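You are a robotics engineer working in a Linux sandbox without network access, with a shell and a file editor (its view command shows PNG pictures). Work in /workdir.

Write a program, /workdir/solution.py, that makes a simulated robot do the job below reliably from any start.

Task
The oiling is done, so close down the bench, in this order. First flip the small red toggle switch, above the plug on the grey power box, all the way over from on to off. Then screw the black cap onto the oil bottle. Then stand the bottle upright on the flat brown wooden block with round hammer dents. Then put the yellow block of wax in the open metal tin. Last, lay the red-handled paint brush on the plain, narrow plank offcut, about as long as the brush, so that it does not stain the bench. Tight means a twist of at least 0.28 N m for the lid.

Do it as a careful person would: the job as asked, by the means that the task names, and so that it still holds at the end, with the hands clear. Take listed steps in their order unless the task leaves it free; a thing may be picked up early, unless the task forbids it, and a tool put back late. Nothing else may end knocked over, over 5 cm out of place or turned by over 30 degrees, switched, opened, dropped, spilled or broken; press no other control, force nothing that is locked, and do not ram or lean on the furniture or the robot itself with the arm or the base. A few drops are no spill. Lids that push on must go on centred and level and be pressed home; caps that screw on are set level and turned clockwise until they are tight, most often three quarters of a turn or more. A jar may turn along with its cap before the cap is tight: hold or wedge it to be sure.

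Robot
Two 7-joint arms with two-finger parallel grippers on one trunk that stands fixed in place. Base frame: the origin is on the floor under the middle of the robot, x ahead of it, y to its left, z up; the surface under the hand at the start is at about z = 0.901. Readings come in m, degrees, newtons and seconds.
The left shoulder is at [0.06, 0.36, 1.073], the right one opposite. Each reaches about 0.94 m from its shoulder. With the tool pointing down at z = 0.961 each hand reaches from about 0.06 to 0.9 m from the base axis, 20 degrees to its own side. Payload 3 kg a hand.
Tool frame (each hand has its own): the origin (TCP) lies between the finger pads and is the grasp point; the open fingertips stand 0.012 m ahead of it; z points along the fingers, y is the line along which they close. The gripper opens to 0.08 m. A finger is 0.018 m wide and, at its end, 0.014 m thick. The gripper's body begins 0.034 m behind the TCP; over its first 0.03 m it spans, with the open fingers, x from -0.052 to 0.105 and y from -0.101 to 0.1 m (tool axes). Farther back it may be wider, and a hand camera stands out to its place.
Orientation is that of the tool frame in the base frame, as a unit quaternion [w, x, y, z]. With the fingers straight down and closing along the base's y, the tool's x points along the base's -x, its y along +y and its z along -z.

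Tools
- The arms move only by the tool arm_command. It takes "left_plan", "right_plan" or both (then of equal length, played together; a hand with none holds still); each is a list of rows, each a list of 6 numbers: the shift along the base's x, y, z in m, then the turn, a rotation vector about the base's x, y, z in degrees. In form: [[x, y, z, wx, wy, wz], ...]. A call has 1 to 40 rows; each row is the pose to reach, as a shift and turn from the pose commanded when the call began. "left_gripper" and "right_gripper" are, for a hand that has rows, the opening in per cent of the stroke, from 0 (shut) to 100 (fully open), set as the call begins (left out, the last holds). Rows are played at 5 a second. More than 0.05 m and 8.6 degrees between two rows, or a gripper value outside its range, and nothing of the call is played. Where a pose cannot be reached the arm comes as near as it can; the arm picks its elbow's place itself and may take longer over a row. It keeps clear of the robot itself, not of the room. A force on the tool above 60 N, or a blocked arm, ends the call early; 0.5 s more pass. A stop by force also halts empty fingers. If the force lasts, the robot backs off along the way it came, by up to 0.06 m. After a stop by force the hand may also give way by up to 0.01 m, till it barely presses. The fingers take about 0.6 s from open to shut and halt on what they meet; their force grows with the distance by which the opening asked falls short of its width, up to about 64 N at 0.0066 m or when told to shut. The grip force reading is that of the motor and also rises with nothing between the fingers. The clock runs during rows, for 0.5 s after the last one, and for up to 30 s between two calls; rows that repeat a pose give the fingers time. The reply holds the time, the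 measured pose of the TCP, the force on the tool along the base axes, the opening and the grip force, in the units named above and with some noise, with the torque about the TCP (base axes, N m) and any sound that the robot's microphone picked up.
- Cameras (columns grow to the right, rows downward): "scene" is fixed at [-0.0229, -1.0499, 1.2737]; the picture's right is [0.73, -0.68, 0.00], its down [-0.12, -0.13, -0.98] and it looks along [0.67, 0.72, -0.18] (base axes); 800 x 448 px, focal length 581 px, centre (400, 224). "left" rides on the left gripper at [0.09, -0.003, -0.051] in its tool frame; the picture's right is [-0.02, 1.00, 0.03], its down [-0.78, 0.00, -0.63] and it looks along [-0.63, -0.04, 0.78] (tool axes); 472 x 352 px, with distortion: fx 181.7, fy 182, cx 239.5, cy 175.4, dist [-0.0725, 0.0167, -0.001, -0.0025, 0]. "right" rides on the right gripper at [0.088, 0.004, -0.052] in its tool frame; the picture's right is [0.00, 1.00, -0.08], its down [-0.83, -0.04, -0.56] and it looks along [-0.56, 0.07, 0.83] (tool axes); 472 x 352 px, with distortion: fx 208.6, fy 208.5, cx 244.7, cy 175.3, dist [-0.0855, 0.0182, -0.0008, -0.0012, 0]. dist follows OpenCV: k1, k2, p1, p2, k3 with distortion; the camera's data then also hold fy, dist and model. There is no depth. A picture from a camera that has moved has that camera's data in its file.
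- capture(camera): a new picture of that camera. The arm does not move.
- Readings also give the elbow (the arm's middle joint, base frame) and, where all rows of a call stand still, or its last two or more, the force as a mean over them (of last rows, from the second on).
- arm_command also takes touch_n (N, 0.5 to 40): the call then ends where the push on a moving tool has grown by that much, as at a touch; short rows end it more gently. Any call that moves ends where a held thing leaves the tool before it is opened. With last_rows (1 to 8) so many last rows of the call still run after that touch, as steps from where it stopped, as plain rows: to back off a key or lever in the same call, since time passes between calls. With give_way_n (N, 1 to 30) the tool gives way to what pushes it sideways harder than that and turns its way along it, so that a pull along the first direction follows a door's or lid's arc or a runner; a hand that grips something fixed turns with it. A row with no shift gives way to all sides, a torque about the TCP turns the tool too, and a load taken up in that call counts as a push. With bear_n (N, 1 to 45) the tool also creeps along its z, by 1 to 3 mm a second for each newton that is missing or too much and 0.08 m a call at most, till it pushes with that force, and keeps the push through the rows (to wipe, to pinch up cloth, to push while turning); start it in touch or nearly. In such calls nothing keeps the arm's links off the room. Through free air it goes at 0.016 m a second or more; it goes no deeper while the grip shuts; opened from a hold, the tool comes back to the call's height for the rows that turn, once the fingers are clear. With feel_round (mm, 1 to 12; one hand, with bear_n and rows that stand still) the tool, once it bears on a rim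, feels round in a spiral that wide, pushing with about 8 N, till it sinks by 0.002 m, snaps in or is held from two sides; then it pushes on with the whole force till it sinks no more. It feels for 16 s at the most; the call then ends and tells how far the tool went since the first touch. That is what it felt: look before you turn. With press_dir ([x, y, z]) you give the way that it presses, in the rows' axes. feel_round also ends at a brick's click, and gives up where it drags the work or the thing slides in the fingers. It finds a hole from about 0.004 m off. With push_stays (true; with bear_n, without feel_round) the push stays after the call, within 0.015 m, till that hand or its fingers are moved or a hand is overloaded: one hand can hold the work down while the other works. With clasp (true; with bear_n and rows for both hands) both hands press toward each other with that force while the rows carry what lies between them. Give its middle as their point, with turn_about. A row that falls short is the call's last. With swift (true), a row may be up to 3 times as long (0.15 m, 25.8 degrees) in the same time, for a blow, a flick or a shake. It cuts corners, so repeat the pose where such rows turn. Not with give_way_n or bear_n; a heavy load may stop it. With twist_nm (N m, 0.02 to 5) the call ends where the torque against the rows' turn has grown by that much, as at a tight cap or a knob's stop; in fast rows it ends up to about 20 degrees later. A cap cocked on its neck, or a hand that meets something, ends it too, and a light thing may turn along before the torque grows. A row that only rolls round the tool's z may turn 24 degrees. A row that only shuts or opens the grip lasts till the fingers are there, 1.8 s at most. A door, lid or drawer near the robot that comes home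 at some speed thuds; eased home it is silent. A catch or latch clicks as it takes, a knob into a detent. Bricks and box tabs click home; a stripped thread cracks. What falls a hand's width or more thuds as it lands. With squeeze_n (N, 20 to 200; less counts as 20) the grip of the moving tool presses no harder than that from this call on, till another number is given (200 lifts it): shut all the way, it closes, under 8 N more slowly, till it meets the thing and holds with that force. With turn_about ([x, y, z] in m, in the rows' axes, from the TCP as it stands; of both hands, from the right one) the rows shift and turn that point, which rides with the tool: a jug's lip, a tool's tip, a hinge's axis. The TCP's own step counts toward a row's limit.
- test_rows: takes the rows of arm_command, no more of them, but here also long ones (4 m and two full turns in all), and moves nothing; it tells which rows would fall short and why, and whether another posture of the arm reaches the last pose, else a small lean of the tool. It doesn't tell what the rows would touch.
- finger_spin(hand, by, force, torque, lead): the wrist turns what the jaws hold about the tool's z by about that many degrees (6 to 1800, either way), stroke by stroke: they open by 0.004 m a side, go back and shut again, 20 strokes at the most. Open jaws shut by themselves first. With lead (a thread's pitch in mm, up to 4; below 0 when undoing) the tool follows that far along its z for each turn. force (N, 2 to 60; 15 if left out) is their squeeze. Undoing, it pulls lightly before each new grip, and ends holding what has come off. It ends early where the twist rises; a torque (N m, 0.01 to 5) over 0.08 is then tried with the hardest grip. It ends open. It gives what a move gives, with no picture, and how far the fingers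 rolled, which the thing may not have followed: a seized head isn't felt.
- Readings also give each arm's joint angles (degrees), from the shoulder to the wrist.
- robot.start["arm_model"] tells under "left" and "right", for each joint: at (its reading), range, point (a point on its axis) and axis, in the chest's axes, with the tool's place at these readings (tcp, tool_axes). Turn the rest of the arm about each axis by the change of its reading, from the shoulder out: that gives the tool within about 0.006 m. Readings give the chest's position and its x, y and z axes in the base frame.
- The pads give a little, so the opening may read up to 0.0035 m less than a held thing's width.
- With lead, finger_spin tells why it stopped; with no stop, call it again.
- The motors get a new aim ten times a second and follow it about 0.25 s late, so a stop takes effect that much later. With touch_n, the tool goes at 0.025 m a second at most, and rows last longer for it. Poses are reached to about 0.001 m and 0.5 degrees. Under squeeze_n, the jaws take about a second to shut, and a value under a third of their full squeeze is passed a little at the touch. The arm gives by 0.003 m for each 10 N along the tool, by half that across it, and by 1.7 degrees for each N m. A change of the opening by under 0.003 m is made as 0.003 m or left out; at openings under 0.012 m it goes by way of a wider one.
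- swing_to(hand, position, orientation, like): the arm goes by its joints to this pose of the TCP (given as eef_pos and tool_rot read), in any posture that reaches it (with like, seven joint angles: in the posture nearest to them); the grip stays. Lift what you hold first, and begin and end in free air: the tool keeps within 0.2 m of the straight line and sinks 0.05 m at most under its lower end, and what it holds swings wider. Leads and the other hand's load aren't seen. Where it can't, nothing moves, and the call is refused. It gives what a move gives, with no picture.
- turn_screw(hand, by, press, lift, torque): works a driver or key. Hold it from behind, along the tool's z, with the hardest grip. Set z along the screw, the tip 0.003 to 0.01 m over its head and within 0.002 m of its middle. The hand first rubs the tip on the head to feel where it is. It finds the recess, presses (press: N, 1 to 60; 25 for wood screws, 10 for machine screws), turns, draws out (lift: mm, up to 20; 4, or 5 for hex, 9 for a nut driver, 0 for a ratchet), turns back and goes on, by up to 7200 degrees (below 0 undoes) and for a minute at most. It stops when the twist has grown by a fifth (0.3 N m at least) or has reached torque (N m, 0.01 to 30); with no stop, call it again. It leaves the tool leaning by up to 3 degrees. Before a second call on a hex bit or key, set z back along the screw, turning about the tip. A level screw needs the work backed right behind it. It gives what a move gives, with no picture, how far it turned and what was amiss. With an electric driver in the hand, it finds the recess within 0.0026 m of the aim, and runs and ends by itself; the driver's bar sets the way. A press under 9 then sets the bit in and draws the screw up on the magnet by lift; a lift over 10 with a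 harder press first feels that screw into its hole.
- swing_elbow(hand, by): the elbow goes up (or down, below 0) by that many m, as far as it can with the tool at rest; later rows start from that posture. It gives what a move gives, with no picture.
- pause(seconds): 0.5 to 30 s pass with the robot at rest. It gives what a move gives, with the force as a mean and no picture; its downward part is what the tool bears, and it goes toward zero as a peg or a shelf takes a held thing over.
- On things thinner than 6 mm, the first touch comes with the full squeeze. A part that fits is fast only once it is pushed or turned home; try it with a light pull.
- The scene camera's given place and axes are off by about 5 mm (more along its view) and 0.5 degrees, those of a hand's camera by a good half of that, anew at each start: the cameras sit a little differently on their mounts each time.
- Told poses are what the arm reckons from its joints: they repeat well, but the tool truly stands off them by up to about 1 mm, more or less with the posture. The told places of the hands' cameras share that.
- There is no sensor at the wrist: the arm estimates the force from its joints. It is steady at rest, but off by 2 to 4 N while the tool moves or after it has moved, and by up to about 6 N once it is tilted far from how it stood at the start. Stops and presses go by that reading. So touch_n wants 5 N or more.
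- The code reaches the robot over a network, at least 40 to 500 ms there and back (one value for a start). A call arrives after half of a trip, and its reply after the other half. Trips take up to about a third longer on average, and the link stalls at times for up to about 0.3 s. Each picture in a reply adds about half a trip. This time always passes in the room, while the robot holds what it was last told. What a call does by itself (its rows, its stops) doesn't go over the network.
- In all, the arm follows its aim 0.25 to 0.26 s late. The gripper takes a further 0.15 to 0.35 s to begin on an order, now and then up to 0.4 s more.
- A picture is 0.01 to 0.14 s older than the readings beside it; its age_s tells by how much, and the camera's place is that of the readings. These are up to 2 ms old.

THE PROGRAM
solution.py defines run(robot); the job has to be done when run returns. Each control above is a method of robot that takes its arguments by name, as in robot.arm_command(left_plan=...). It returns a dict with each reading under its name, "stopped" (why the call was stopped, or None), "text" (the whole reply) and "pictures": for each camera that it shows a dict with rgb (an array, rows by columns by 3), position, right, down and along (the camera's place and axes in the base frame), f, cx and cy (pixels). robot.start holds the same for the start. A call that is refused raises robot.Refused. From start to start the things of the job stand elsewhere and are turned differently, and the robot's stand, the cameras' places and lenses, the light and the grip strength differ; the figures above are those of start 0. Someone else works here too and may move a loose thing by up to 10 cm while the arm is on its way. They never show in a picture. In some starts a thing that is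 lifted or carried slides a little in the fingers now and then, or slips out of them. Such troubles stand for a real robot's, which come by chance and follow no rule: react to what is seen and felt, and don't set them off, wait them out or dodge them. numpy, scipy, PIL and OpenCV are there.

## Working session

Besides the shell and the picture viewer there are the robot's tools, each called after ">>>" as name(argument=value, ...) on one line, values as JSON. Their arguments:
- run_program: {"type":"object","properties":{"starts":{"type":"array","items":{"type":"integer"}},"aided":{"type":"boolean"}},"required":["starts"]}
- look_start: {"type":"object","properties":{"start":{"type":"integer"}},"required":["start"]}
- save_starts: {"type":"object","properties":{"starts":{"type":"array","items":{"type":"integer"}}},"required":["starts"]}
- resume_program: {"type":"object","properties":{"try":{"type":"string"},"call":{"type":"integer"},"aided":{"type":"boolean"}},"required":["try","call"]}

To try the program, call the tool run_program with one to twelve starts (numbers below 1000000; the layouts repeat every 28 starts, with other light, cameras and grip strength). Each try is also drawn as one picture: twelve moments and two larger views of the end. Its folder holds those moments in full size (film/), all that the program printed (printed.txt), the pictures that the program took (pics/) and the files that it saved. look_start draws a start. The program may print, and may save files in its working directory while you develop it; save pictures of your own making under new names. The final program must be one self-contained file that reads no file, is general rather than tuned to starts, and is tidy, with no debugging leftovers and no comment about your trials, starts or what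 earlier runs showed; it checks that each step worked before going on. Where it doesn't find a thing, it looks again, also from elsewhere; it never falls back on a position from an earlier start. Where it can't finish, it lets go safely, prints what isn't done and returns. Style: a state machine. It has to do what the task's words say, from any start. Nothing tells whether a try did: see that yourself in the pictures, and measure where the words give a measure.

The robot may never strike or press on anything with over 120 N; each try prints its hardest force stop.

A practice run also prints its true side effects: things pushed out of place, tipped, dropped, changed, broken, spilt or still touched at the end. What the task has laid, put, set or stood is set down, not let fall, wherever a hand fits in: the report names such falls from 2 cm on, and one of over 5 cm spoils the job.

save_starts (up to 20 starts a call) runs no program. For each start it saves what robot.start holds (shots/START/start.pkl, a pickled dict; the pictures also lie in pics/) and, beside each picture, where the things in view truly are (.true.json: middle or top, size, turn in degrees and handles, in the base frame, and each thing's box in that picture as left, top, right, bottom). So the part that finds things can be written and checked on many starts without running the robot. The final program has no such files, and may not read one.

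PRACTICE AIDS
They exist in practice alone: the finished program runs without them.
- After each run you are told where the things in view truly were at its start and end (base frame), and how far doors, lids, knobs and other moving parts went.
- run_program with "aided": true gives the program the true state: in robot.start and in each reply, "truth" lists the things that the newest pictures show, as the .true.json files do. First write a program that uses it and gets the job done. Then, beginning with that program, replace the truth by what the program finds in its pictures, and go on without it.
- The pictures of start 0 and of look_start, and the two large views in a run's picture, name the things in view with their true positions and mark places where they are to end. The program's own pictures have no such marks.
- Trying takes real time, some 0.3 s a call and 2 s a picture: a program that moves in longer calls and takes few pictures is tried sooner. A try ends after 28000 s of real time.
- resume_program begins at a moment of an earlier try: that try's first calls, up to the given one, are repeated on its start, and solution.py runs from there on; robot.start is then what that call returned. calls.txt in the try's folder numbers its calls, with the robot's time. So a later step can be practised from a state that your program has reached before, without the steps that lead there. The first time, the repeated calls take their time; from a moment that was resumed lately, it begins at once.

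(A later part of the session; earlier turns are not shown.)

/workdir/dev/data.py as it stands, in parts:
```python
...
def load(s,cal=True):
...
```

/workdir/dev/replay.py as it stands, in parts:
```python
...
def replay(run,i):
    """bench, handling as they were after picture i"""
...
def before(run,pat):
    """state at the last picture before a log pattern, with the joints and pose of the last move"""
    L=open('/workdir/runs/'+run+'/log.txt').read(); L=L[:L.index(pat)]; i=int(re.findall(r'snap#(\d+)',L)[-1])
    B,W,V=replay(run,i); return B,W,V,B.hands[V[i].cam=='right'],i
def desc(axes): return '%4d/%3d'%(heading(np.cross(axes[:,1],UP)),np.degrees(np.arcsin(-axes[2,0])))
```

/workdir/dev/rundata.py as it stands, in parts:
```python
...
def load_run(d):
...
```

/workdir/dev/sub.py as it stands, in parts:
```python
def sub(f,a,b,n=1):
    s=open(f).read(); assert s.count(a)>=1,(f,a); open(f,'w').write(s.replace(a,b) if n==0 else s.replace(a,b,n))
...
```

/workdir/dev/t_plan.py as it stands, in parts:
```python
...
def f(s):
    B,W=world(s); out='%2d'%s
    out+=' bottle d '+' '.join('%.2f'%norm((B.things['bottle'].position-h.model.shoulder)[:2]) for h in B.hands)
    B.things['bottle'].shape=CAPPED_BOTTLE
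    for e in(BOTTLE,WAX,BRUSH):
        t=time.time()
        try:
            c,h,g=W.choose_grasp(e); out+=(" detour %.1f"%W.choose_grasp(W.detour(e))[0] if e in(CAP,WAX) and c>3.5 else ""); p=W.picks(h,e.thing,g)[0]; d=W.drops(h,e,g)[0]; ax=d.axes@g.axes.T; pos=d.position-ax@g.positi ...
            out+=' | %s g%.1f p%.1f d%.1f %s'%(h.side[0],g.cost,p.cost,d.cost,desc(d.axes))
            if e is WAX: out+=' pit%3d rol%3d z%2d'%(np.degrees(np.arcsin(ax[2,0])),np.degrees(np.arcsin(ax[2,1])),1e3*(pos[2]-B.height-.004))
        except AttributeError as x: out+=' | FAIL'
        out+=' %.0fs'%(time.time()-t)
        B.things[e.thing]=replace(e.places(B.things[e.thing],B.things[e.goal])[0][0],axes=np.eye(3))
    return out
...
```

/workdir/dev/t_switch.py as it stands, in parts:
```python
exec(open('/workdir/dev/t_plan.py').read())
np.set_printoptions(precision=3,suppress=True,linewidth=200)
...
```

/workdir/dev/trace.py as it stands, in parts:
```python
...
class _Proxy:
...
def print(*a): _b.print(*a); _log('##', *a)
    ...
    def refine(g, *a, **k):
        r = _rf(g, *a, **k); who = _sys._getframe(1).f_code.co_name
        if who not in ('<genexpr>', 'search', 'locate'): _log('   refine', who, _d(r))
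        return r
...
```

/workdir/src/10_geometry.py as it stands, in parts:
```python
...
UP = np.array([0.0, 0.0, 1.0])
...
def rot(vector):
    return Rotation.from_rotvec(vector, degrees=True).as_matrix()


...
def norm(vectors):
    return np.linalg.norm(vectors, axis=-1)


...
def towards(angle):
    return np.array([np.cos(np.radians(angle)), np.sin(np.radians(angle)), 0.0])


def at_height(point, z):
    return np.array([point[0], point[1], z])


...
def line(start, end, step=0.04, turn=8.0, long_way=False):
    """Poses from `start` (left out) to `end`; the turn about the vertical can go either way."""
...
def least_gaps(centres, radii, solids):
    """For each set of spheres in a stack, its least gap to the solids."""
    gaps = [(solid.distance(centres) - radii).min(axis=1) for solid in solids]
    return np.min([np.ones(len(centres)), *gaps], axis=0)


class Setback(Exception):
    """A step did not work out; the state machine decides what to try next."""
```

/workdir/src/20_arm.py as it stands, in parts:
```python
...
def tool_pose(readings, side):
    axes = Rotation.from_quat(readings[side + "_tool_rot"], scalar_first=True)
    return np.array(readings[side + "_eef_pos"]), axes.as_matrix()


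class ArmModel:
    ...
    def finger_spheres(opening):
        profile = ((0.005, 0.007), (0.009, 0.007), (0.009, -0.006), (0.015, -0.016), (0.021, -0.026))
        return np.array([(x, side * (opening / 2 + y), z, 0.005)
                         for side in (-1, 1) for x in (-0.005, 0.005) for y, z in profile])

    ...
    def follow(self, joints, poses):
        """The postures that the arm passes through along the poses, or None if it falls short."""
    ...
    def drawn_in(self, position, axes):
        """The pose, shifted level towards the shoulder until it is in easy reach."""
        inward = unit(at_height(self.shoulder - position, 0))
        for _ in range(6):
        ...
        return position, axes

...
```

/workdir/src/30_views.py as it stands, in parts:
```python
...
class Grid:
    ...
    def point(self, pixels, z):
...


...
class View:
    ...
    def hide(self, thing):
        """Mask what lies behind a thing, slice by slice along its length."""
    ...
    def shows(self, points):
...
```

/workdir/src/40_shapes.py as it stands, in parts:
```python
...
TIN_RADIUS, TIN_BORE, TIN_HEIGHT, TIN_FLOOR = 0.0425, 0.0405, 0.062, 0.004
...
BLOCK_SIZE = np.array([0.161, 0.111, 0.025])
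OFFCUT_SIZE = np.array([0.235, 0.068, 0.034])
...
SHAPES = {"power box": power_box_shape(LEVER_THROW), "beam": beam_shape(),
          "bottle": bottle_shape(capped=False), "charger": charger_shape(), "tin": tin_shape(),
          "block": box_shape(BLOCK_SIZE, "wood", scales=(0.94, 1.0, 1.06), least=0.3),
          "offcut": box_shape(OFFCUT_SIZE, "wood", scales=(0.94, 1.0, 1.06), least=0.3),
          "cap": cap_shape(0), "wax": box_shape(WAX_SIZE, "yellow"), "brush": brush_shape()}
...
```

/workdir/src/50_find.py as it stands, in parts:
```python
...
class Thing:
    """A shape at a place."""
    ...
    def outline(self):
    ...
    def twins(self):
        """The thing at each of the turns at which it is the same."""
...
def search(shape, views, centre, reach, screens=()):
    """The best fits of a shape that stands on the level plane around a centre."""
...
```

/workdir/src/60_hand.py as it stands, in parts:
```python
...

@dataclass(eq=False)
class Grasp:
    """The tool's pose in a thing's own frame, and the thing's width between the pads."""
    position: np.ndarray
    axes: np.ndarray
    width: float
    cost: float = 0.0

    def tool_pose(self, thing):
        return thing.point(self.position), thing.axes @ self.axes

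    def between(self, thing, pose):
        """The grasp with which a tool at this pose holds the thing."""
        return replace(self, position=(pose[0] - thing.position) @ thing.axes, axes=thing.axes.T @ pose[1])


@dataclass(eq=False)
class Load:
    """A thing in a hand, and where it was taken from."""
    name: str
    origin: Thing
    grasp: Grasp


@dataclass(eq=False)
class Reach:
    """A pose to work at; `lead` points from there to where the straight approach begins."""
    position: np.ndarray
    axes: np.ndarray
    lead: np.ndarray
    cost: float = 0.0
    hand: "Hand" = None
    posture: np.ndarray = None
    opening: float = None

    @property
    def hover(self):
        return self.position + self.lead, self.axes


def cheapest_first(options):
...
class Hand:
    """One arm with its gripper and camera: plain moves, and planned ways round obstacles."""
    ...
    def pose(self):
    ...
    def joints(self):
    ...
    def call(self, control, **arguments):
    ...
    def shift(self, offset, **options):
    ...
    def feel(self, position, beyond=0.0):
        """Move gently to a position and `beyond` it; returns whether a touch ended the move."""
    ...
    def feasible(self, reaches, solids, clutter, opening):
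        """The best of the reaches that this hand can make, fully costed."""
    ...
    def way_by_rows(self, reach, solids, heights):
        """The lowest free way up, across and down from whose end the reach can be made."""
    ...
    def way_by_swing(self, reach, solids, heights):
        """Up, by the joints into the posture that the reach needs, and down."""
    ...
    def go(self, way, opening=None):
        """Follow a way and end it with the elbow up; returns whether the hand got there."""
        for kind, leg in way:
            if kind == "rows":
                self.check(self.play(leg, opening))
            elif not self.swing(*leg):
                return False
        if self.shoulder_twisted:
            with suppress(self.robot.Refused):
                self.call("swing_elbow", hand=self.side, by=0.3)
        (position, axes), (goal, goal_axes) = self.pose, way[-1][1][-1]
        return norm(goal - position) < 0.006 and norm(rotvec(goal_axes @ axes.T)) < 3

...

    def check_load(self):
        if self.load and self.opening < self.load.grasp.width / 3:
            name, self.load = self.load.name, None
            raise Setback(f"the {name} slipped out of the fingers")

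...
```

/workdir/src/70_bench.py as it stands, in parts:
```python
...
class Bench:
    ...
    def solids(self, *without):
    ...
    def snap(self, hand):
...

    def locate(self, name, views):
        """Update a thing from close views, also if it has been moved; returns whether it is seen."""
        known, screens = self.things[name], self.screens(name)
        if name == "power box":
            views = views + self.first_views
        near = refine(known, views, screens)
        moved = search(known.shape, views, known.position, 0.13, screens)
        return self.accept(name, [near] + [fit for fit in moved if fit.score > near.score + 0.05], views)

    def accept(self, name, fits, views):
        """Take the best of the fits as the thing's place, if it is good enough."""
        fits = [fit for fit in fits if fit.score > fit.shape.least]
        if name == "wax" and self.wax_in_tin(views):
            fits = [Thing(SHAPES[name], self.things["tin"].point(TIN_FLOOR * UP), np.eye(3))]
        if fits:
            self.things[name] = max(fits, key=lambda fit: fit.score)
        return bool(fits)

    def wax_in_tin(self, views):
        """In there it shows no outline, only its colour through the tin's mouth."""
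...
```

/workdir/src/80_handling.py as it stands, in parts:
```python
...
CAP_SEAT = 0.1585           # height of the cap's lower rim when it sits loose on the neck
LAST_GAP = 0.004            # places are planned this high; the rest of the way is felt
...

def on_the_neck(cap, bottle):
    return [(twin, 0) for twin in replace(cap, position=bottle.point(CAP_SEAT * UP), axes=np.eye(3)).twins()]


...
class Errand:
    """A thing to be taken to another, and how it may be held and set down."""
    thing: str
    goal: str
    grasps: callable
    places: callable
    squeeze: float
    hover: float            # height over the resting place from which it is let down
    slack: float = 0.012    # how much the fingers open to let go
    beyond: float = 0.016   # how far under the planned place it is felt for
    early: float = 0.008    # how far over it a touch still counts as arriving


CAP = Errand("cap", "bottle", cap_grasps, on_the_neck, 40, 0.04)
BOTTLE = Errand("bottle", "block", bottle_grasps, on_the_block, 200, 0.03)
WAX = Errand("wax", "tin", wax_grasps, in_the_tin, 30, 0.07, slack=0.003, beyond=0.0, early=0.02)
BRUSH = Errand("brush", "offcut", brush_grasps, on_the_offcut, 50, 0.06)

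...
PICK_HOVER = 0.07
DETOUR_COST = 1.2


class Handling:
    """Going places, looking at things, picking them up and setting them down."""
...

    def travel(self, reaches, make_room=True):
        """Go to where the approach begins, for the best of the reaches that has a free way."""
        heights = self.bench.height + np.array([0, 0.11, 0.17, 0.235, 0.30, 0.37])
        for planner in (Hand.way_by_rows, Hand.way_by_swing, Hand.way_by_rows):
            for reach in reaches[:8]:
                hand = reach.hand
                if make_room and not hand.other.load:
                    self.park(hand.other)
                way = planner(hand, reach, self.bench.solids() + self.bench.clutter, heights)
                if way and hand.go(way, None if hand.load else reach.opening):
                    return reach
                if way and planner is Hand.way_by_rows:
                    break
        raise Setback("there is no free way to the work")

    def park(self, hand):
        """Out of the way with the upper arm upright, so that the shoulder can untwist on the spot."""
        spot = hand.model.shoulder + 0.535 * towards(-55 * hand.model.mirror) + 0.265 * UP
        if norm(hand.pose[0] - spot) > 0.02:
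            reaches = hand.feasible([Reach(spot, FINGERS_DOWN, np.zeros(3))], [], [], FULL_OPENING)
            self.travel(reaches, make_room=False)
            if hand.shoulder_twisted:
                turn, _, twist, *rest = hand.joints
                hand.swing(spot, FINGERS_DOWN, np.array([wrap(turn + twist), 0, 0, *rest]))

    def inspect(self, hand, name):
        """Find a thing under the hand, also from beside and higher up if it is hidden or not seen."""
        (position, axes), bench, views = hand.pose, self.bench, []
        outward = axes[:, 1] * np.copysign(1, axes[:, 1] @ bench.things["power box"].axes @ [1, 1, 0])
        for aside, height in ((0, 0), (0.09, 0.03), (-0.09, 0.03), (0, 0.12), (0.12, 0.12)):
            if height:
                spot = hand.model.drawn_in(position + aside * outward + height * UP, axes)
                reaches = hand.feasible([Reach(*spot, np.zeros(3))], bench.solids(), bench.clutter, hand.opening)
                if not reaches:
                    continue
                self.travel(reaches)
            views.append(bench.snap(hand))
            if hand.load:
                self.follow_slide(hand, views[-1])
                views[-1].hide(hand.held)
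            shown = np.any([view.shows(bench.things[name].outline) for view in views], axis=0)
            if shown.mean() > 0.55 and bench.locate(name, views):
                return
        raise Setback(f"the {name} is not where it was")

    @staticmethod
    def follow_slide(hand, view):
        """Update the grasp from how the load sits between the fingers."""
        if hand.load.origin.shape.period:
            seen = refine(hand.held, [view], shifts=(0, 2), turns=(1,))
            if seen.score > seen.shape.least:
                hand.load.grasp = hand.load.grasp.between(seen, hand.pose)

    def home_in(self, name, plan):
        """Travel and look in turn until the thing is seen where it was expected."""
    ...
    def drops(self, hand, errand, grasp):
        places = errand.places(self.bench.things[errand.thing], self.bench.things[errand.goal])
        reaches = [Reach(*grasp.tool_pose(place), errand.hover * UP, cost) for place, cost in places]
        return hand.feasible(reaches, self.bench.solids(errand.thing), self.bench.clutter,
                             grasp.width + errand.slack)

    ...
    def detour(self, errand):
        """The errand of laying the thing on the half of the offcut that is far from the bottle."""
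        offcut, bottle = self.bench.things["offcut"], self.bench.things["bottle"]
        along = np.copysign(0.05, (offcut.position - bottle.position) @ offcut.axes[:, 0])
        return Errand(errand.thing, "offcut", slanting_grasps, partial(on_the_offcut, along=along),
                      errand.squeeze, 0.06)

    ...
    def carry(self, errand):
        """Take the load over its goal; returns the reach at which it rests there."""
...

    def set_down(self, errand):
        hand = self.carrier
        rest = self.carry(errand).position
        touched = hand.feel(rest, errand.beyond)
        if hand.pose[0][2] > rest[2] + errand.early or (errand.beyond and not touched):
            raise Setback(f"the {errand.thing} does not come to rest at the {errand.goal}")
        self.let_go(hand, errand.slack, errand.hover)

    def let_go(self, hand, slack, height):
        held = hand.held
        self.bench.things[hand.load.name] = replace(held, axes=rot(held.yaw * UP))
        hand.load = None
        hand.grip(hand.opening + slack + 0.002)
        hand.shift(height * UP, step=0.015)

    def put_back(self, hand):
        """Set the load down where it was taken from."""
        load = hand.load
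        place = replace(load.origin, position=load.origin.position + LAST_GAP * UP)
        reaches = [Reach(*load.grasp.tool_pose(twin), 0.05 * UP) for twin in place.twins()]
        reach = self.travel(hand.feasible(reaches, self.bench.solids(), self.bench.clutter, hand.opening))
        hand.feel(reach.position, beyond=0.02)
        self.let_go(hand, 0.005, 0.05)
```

View /workdir/tmp/a.png

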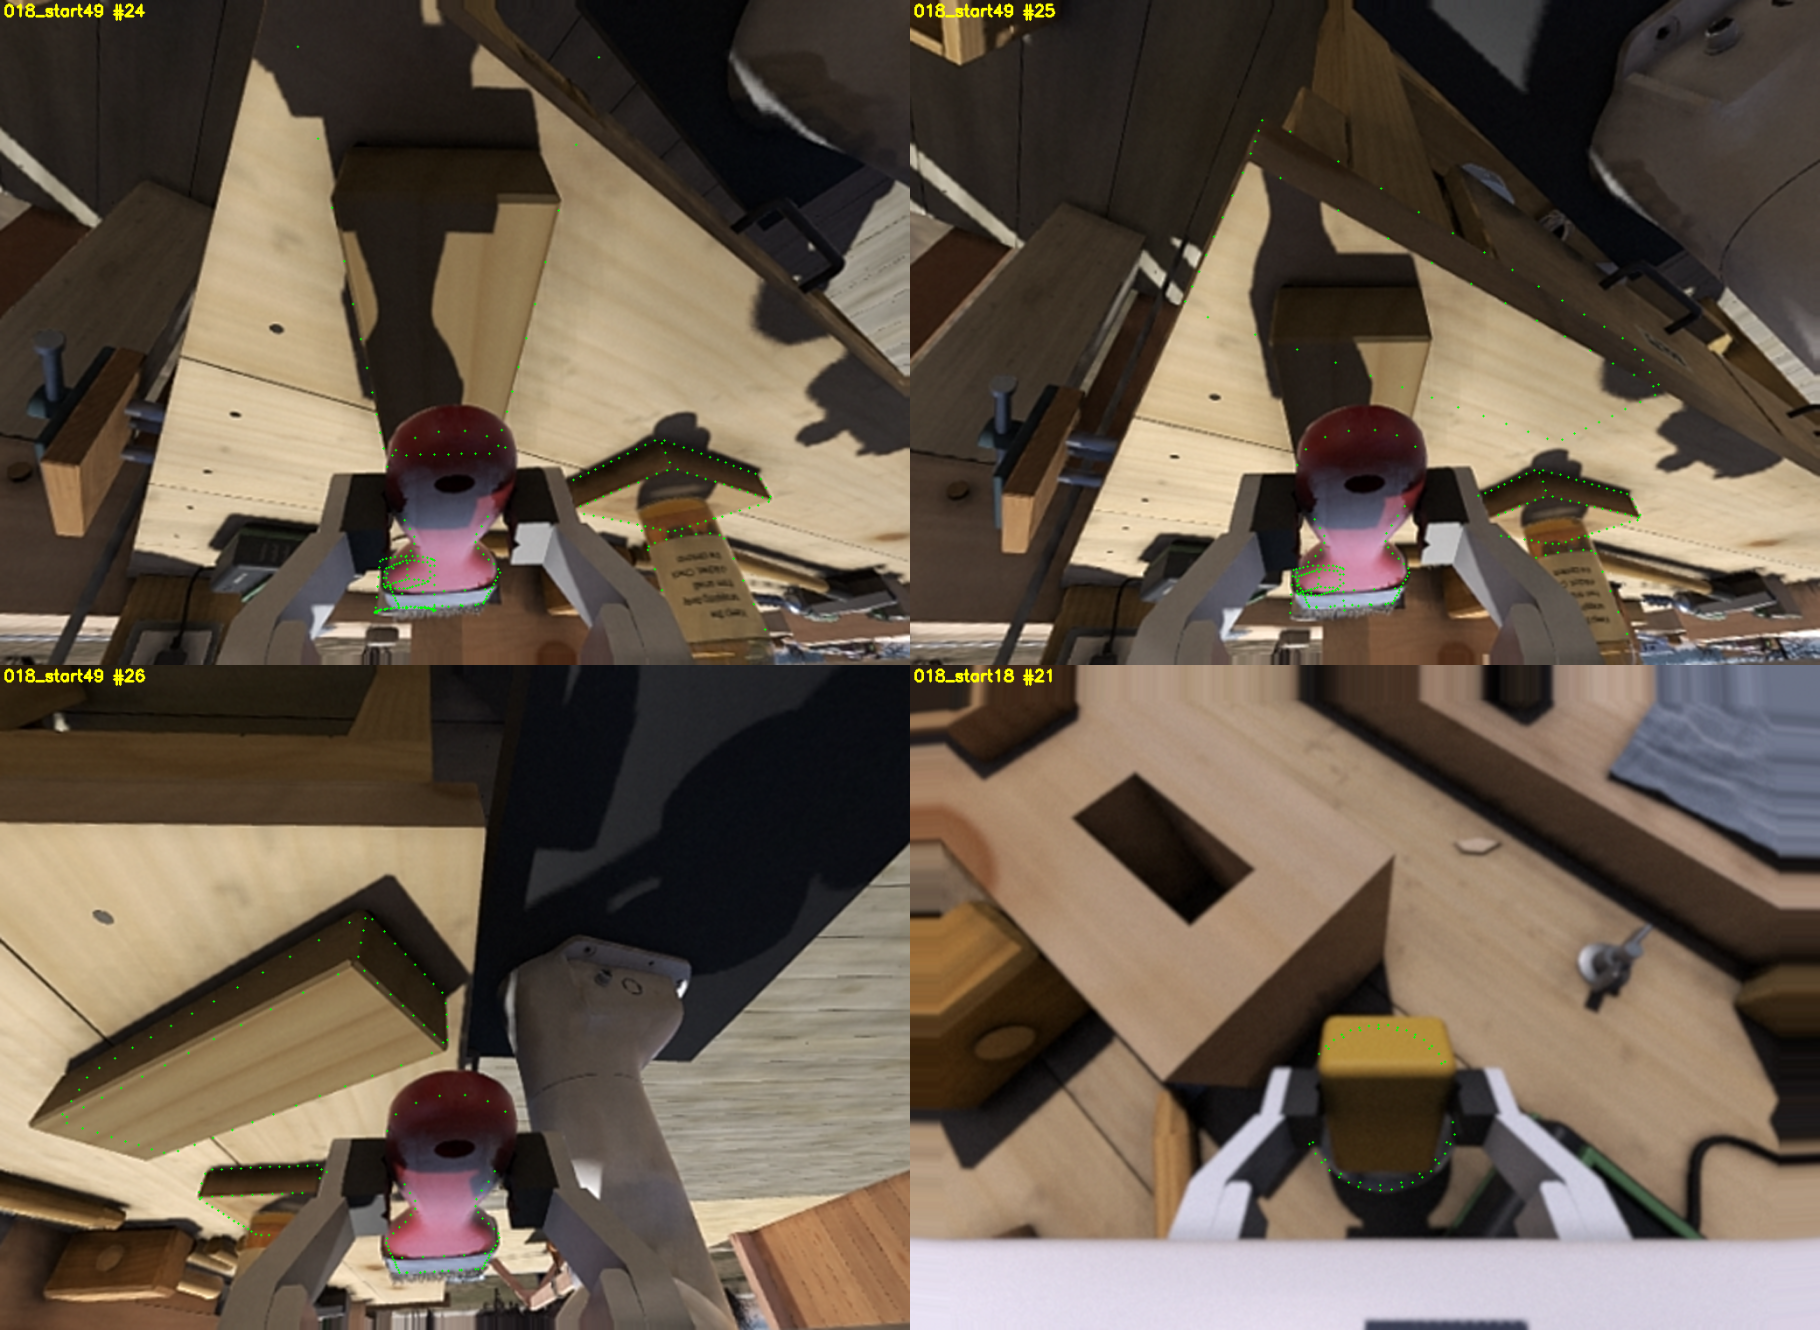

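```bash
cd /workdir && cat > tmp/t.py <<'E'
exec(open('/workdir/dev/replay.py').read())
np.set_printoptions(precision=4,suppress=True,linewidth=200)
B,W,V,h,i=before('018_start18','## LAY')
print(h.load.grasp.position, h.joints, h.pose[0])
D=W.drops(h,BRUSH,h.load.grasp)
for r in D: print(desc(r.axes),r.cost,r.posture.round(),r.position)
H=B.height + np.array([0, 0.11, 0.17, 0.235, 0.30, 0.37])
for r in D: print(h.way_by_rows(r,B.solids()+B.clutter,H) is not None, h.way_by_swing(r,B.solids()+B.clutter,H) is not None)
places = BRUSH.places(B.things['brush'], B.things['offcut'])
for p,c in places:
    pos,ax=h.load.grasp.tool_pose(p); f=h.model.finger_spheres(h.load.grasp.width+.012)
    print(least_gaps((pos+f[:,:3]@ax.T)[None],f[:,3],B.solids()))
B,W,V,h,i=before('018_start18','## STOW')
print(h.joints,desc(h.pose[1]))
position,axes=h.pose
for a in (.09,-.09):
    spot = h.model.drawn_in(position + a*axes[:,1] + .03 * UP, axes)
    R = h.feasible([Reach(*spot, np.zeros(3))], B.solids(), B.clutter, h.opening)
    print([r.posture.round() for r in R], h.model.follow(h.joints,line(h.pose,spot,.045)), h.model.follow(h.joints,line(h.pose,spot,.01)))
E
python tmp/t.py
```

```text
[-0.0345 -0.0002  0.013 ] [  53.5  -11.4  -18.9  133.5  -16.2   55.4 -188.3] [ 0.4776 -0.1074  1.0589]
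[0.0003]
[0.0003]
[ -13.2   27.1    3.9   96.  -109.6   -7.4  -77.5] -179/-55
[array([ -36.,   25.,   27.,  113.,  -16.,   -9., -180.])] [[  -9.734    27.3018   -4.1499   94.695  -105.6014  -12.6145  -80.3604]
 [  -4.9018   28.8815  -13.8382   90.8376 -107.006   -18.6801  -76.5979]
 [  -4.3946   30.7841  -18.3962   86.4574 -109.3234  -23.3967  -73.1867]] [[ -12.8894   27.0572    2.3593   95.7815 -108.4043   -8.7155  -78.6324]
 [ -12.0308   27.081     0.1589   95.4939 -106.8926  -10.1896  -79.913 ]
 [ -10.4975   27.1838   -2.8685   95.1088 -105.3004  -11.9232  -80.9789]
 [  -7.8045   27.5153   -7.3146   94.3538 -104.1914  -14.143   -81.0043]
 [  -5.9776   27.9736  -10.6831   93.2677 -104.4278  -16.0807  -79.9397]
 [  -4.6703   28.5427  -13.4344   91.9621 -105.2365  -17.8846  -78.4152]
 [  -3.9858   29.1106  -15.4383   90.6531 -106.0943  -19.4755  -77.0565]
 [  -3.6626   29.6806  -17.0143   89.3469 -106.8841  -20.9454  -75.8828]
 [  -3.5624   30.2656  -18.3331   88.0235 -107.5976  -22.3486  -74.8425]
 [  -3.6157   30.8738  -19.4805   86.6688 -108.2406  -23.7125  -73.8979]]
[array([  25.,   23.,  -27.,  112.,  -34.,  -10., -138.])] [[ -6.5782  25.098   -0.9963  99.0316 -98.9584  -6.5147 -85.0568]
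 [ -3.8238  23.3972  -0.7827 101.6804 -89.4944  -3.9666 -92.979 ]
 [ -2.5788  22.1684   1.394  102.8991 -83.9173  -0.826  -97.3714]] [[ -10.8928   26.4599    1.996    96.8331 -106.7807   -7.3179  -79.1884]
 [  -8.636    25.8699    0.1957   97.7218 -103.5029   -7.1412  -81.4567]
 [  -6.7458   25.2936   -1.122    98.6895 -100.0101   -6.8004  -84.1105]
 [  -5.3813   24.7309   -1.7582   99.6648  -96.5806   -6.2452  -86.9076]
 [  -4.5135   24.1951   -1.7536  100.5478  -93.5105   -5.4967  -89.5153]
 [  -3.9638   23.7006   -1.3383  101.2816  -90.9135   -4.6271  -91.7418]
 [  -3.5673   23.2523   -0.7225  101.866   -88.729    -3.6983  -93.588 ]
 [  -3.2317   22.8485   -0.0243  102.3213  -86.8556   -2.7432  -95.127 ]
 [  -2.9129   22.4863    0.7004  102.6678  -85.2116   -1.7769  -96.4297]
 [  -2.5911   22.1629    1.4256  102.9208  -83.74     -0.8057  -97.5499]]
```

```bash
cd /workdir && cat > tmp/e.py <<'E'
exec(open('dev/sub.py').read())
H='src/80_handling.py'; Bn='src/70_bench.py'; J='src/90_job.py'; S='src/40_shapes.py'
# travel / inspect
between(H,'    def travel(self, reaches, make_room=True):','    def park(','''    def try_travel(self, reaches, make_room=True):
        """Go to where the approach begins, for the best of the reaches that has a free way."""
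        heights = self.bench.height + np.array([0, 0.11, 0.17, 0.235, 0.30, 0.37])
        for planner in (Hand.way_by_rows, Hand.way_by_swing, Hand.way_by_rows):
            for reach in reaches[:8]:
                hand = reach.hand
                if make_room and not hand.other.load:
                    self.park(hand.other)
                way = planner(hand, reach, self.bench.solids() + self.bench.clutter, heights)
                if way and hand.go(way, None if hand.load else reach.opening):
                    return reach
                if way and planner is Hand.way_by_rows:
                    break
        return None

    def travel(self, reaches, make_room=True):
        reach = self.try_travel(reaches, make_room)
        if not reach:
            raise Setback("there is no free way to the work")
        return reach

''')
sub(H,'''            if hand.shoulder_twisted:
                turn, _, twist, *rest = hand.joints
''','''            turn, _, twist, *rest = hand.joints
            if abs(twist) > 60:
''')
sub('src/60_hand.py','''    @property
    def shoulder_twisted(self):
        return abs(self.joints[2]) > 30

''','')
sub('src/60_hand.py','if self.shoulder_twisted:','if abs(self.joints[1]) > 5 and abs(self.joints[2]) > 30:')
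between(H,'    def inspect(self, hand, name):','    @staticmethod\n    def follow_slide','''    def inspect(self, hand, name):
        """Find a thing under the hand; if it is hidden or seems moved, from other sides too."""
        (position, axes), bench, views = hand.pose, self.bench, []
        outward = axes[:, 1] * np.copysign(1, axes[:, 1] @ bench.things["power box"].axes @ [1, 1, 0])
        ways = np.array([outward, np.cross(UP, axes[:, 1]), UP])
        for sidestep in SIDESTEPS:
            if any(sidestep):
                spot = Reach(*hand.model.drawn_in(position + sidestep @ ways, axes), np.zeros(3))
                if not self.try_travel(hand.feasible([spot], bench.solids(), bench.clutter, hand.opening)):
                    continue
            views.append(bench.snap(hand))
            if hand.load:
                self.follow_slide(hand, views[-1])
                views[-1].hide(hand.held)
            if bench.locate(name, views):
                return
        raise Setback(f"the {name} is not where it was")

''')
sub(H,'DETOUR_COST = 1.2\n','''DETOUR_COST = 1.2
# Further looks at a thing: aside, back and up.
SIDESTEPS = ((0, 0, 0), (0.09, 0, 0.03), (-0.09, 0, 0.03), (0, 0.08, 0.05), (0, 0, 0.13), (0.12, 0.04, 0.13))
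''')
between(Bn,'    def locate(self, name, views):','    def accept(','''    def locate(self, name, views):
        """Update a thing from close views; that it has been moved is believed of three or more."""
        known, screens = self.things[name], self.screens(name)
        fits = [refine(known, views + (self.first_views if name == "power box" else []), screens)]
        fits += [fit for fit in search(known.shape, views, known.position, 0.13, screens)
                 if fit.score > fits[0].score + 0.05]
        best = max(fits, key=lambda fit: fit.score)
        if np.any([view.shows(best.outline) for view in views], axis=0).mean() < 0.55:
            fits = []
        if len(views) < 3 and norm(best.position - known.position) > 0.012:
            fits = []
        return self.accept(name, fits, views)

''')
sub(Bn,'''        if fits:
            self.things[name] = max(fits, key=lambda fit: fit.score)
''','''        if fits:
            best = self.things[name] = max(fits, key=lambda fit: fit.score)
            if len(best.shape.scales) > 1:
                best.shape = replace(best.shape, scales=(best.scale,))
''')
# slip
sub('src/60_hand.py','''    def check_load(self):
''','''    def check_load(self):
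        if "left the tool" in (self.readings.get("stopped") or ""):
            self.call("pause", seconds=1)
''')
# places with a lead
between(H,'def on_the_neck(','@dataclass\nclass Errand','''@dataclass
class Place:
    """A thing where it is to be let go; `lead` points to where it is let down from."""
    thing: Thing
    lead: np.ndarray
    cost: float = 0.0


def on_the_neck(cap, bottle):
    seated = replace(cap, position=bottle.point(CAP_SEAT * UP), axes=np.eye(3))
    return [Place(twin, 0.04 * UP) for twin in seated.twins()]


def on_the_block(bottle, block):
    standing = replace(bottle, position=block.point(BLOCK_SIZE * UP) + LAST_GAP * UP, axes=np.eye(3))
    return [Place(twin, 0.03 * UP) for twin in standing.twins()]


def in_the_tin(wax, tin):
    """It is too tight a fit to go in level: one end first, to the wall, as low as the fingers get."""
    (_, _, top, _), = wax.shape.solids
    places = []
    for pitch, roll, yaw, gap in itertools.product((55, 65), (0, 12, -12), range(0, 360, 10),
                                                   np.arange(0.004, 0.04, 0.006)):
        axes = rot(yaw * UP) @ rot([0, -pitch, 0]) @ rot([roll, 0, 0])
        foot = tin.point((TIN_FLOOR + gap) * UP) - at_height(axes[:, 2] * top / 2, 0) - 0.004 * towards(yaw)
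        foot[2] -= (wax.shape.outline[:, :3] @ axes[2]).min()
        places.append(Place(replace(wax, position=foot, axes=axes), 0.07 * UP + 0.012 * towards(yaw),
                            110 * gap + (pitch - 55 + abs(roll)) / 15))
    return places


def on_the_offcut(thing, offcut, along=0.0):
    turns = (0, 180) if thing.shape is SHAPES["brush"] else range(0, 360, 15)
    return [Place(replace(thing, position=offcut.point([along, 0, OFFCUT_SIZE[2]]) + gaps * LAST_GAP * UP,
                          axes=offcut.axes @ rot(turn * UP)), 0.06 * UP, 2 * (gaps - 1))
            for turn in turns for gaps in (1, 3)]


''')
sub(H,'    hover: float            # height over the resting place from which it is let down\n','')
sub(H,'on_the_neck, 40, 0.04)','on_the_neck, 40)'); sub(H,'on_the_block, 200, 0.03)','on_the_block, 200)')
sub(H,'in_the_tin, 30, 0.07,','in_the_tin, 30,'); sub(H,'on_the_offcut, 50, 0.06)','on_the_offcut, 50)')
sub(H,'''partial(on_the_offcut, along=along),
                      errand.squeeze, 0.06)''','''partial(on_the_offcut, along=along), errand.squeeze)''')
sub(H,'[Reach(*grasp.tool_pose(place), errand.hover * UP, cost) for place, cost in places]','[Reach(*grasp.tool_pose(place.thing), place.lead, place.cost) for place in places]')
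between(H,'    def set_down(self, errand):','        held = hand.held','''    def set_down(self, errand):
        hand = self.carrier
        reach = self.carry(errand)
        touched = hand.feel(reach.position, errand.beyond)
        if hand.pose[0][2] > reach.position[2] + errand.early or (errand.beyond and not touched):
            raise Setback(f"the {errand.thing} does not come to rest at the {errand.goal}")
        self.let_go(hand, errand.slack, reach.lead)

    def let_go(self, hand, slack, lead):
''')
sub(H,'hand.shift(height * UP, step=0.015)','hand.shift(lead, step=0.015)')
sub(H,'self.let_go(hand, 0.005, 0.05)','self.let_go(hand, 0.005, reach.lead)')
sub('dev/t_plan.py',"B.things[e.goal])[0][0],axes","B.things[e.goal])[0].thing,axes")
E
python tmp/e.py; dev/b.sh; timeout 550 python dev/t_plan.py 2 6 8 10 13 14 17 18 22 23 24 25
```

```text
 2 bottle d 0.48 0.82 | l g0.0 p0.0 d0.0    0/  0 0s | l g0.1 p0.2 d2.5 -110/ 43 pit 54 rol  0 z42 5s | l g1.0 p1.6 d1.6  108/  9 0s
 6 bottle d 0.78 0.62 | r g0.0 p0.1 d0.0    0/  0 0s | r g0.0 p0.2 d2.8 -140/ 55 pit 55 rol  0 z42 2s | r g1.0 p1.1 d0.3   91/  9 0s
 8 bottle d 0.79 0.49 | r g0.0 p0.1 d0.0    0/  0 0s detour 0.6 | r g1.2 p4.0 d1.9   10/ 30 pit 55 rol  0 z42 1s | r g0.0 p0.2 d0.4   43/  0 0s
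10 bottle d 0.83 0.62 | r g0.5 p0.1 d0.1    0/ 20 0s detour 0.2 | r g1.2 p0.3 d2.9   19/ 30 pit 55 rol  0 z42 2s | r g1.0 p0.4 d0.1   24/  0 0s
13 bottle d 0.78 0.51 | r g0.0 p0.1 d0.0    0/  0 0s detour 0.6 | r g1.1 p2.8 d2.0  -70/ 43 pit 55 rol  0 z30 3s | r g1.0 p1.3 d0.4 -142/  9 0s
14 bottle d 0.77 0.60 | l g0.5 p0.1 d0.1    0/ 20 0s detour 0.3 | FAIL 0s | r g1.0 p1.2 d0.2  -26/  9 0s
17 bottle d 0.86 0.57 | r g0.0 p0.1 d0.0    0/  0 0s | r g0.1 p0.2 d2.5 -100/ 43 pit 54 rol  0 z42 5s | r g1.0 p1.4 d0.3   97/ 10 0s
18 bottle d 0.65 0.56 | r g0.0 p0.1 d0.0    0/  0 0s detour 0.5 | r g1.0 p1.1 d2.1 -100/ 55 pit 54 rol  0 z42 2s | r g1.0 p1.3 d0.3   52/  9 0s
22 bottle d 0.80 0.51 | r g0.0 p0.1 d0.0    0/  0 0s | r g0.0 p0.2 d2.7 -140/ 55 pit 55 rol  0 z42 1s | r g1.4 p0.6 d0.3   83/ 15 0s
23 bottle d 0.89 0.62 | r g0.0 p0.0 d0.1    0/  0 0s detour 1.6 | r g1.2 p1.7 d1.9    0/ 30 pit 55 rol  0 z42 2s | r g1.0 p1.2 d0.2  -50/  0 0s
24 bottle d 0.67 0.60 | r g0.0 p0.0 d0.0    0/  0 0s | r g0.1 p0.1 d2.5 -110/ 43 pit 54 rol  0 z42 4s | r g1.0 p0.8 d0.3  -31/  0 0s
25 bottle d 0.66 0.58 | l g0.0 p0.1 d0.0    0/  0 0s | r g0.0 p0.1 d2.6  -60/ 55 pit 55 rol  0 z42 8s | r g1.0 p1.9 d0.3   52/  9 0s
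```

```bash
cd /workdir && cat > tmp/t.py <<'E'
exec(open('/workdir/dev/replay.py').read())
from multiprocessing import Pool
def f(d):
    V,K,m=load_run(d); o=[]
    for i,v in enumerate(V):
        if 'sight_neck' in v.tag or 'carry<seat_cap' in v.tag:
            k=[k for k in K if k['pic']<=i][-1]; b=Thing(SHAPES['bottle'],*k['things']['bottle']); o.append('%s%.2f'%('N' if 'sight' in v.tag else '',v.shows(b.outline).mean()))
    return ' '.join(o)
print(Pool(2).map(f,sorted(glob.glob('/workdir/runs/018_*'))))
E
python tmp/t.py
```

```text
['1.00 N1.00', '1.00 N1.00', '1.00 N1.00', '1.00 N1.00', '1.00 N1.00', '1.00 N1.00', '1.00 N1.00', '1.00 N1.00', '1.00 N1.00', '1.00 N1.00', '1.00 N1.00', '1.00 N1.00']
```

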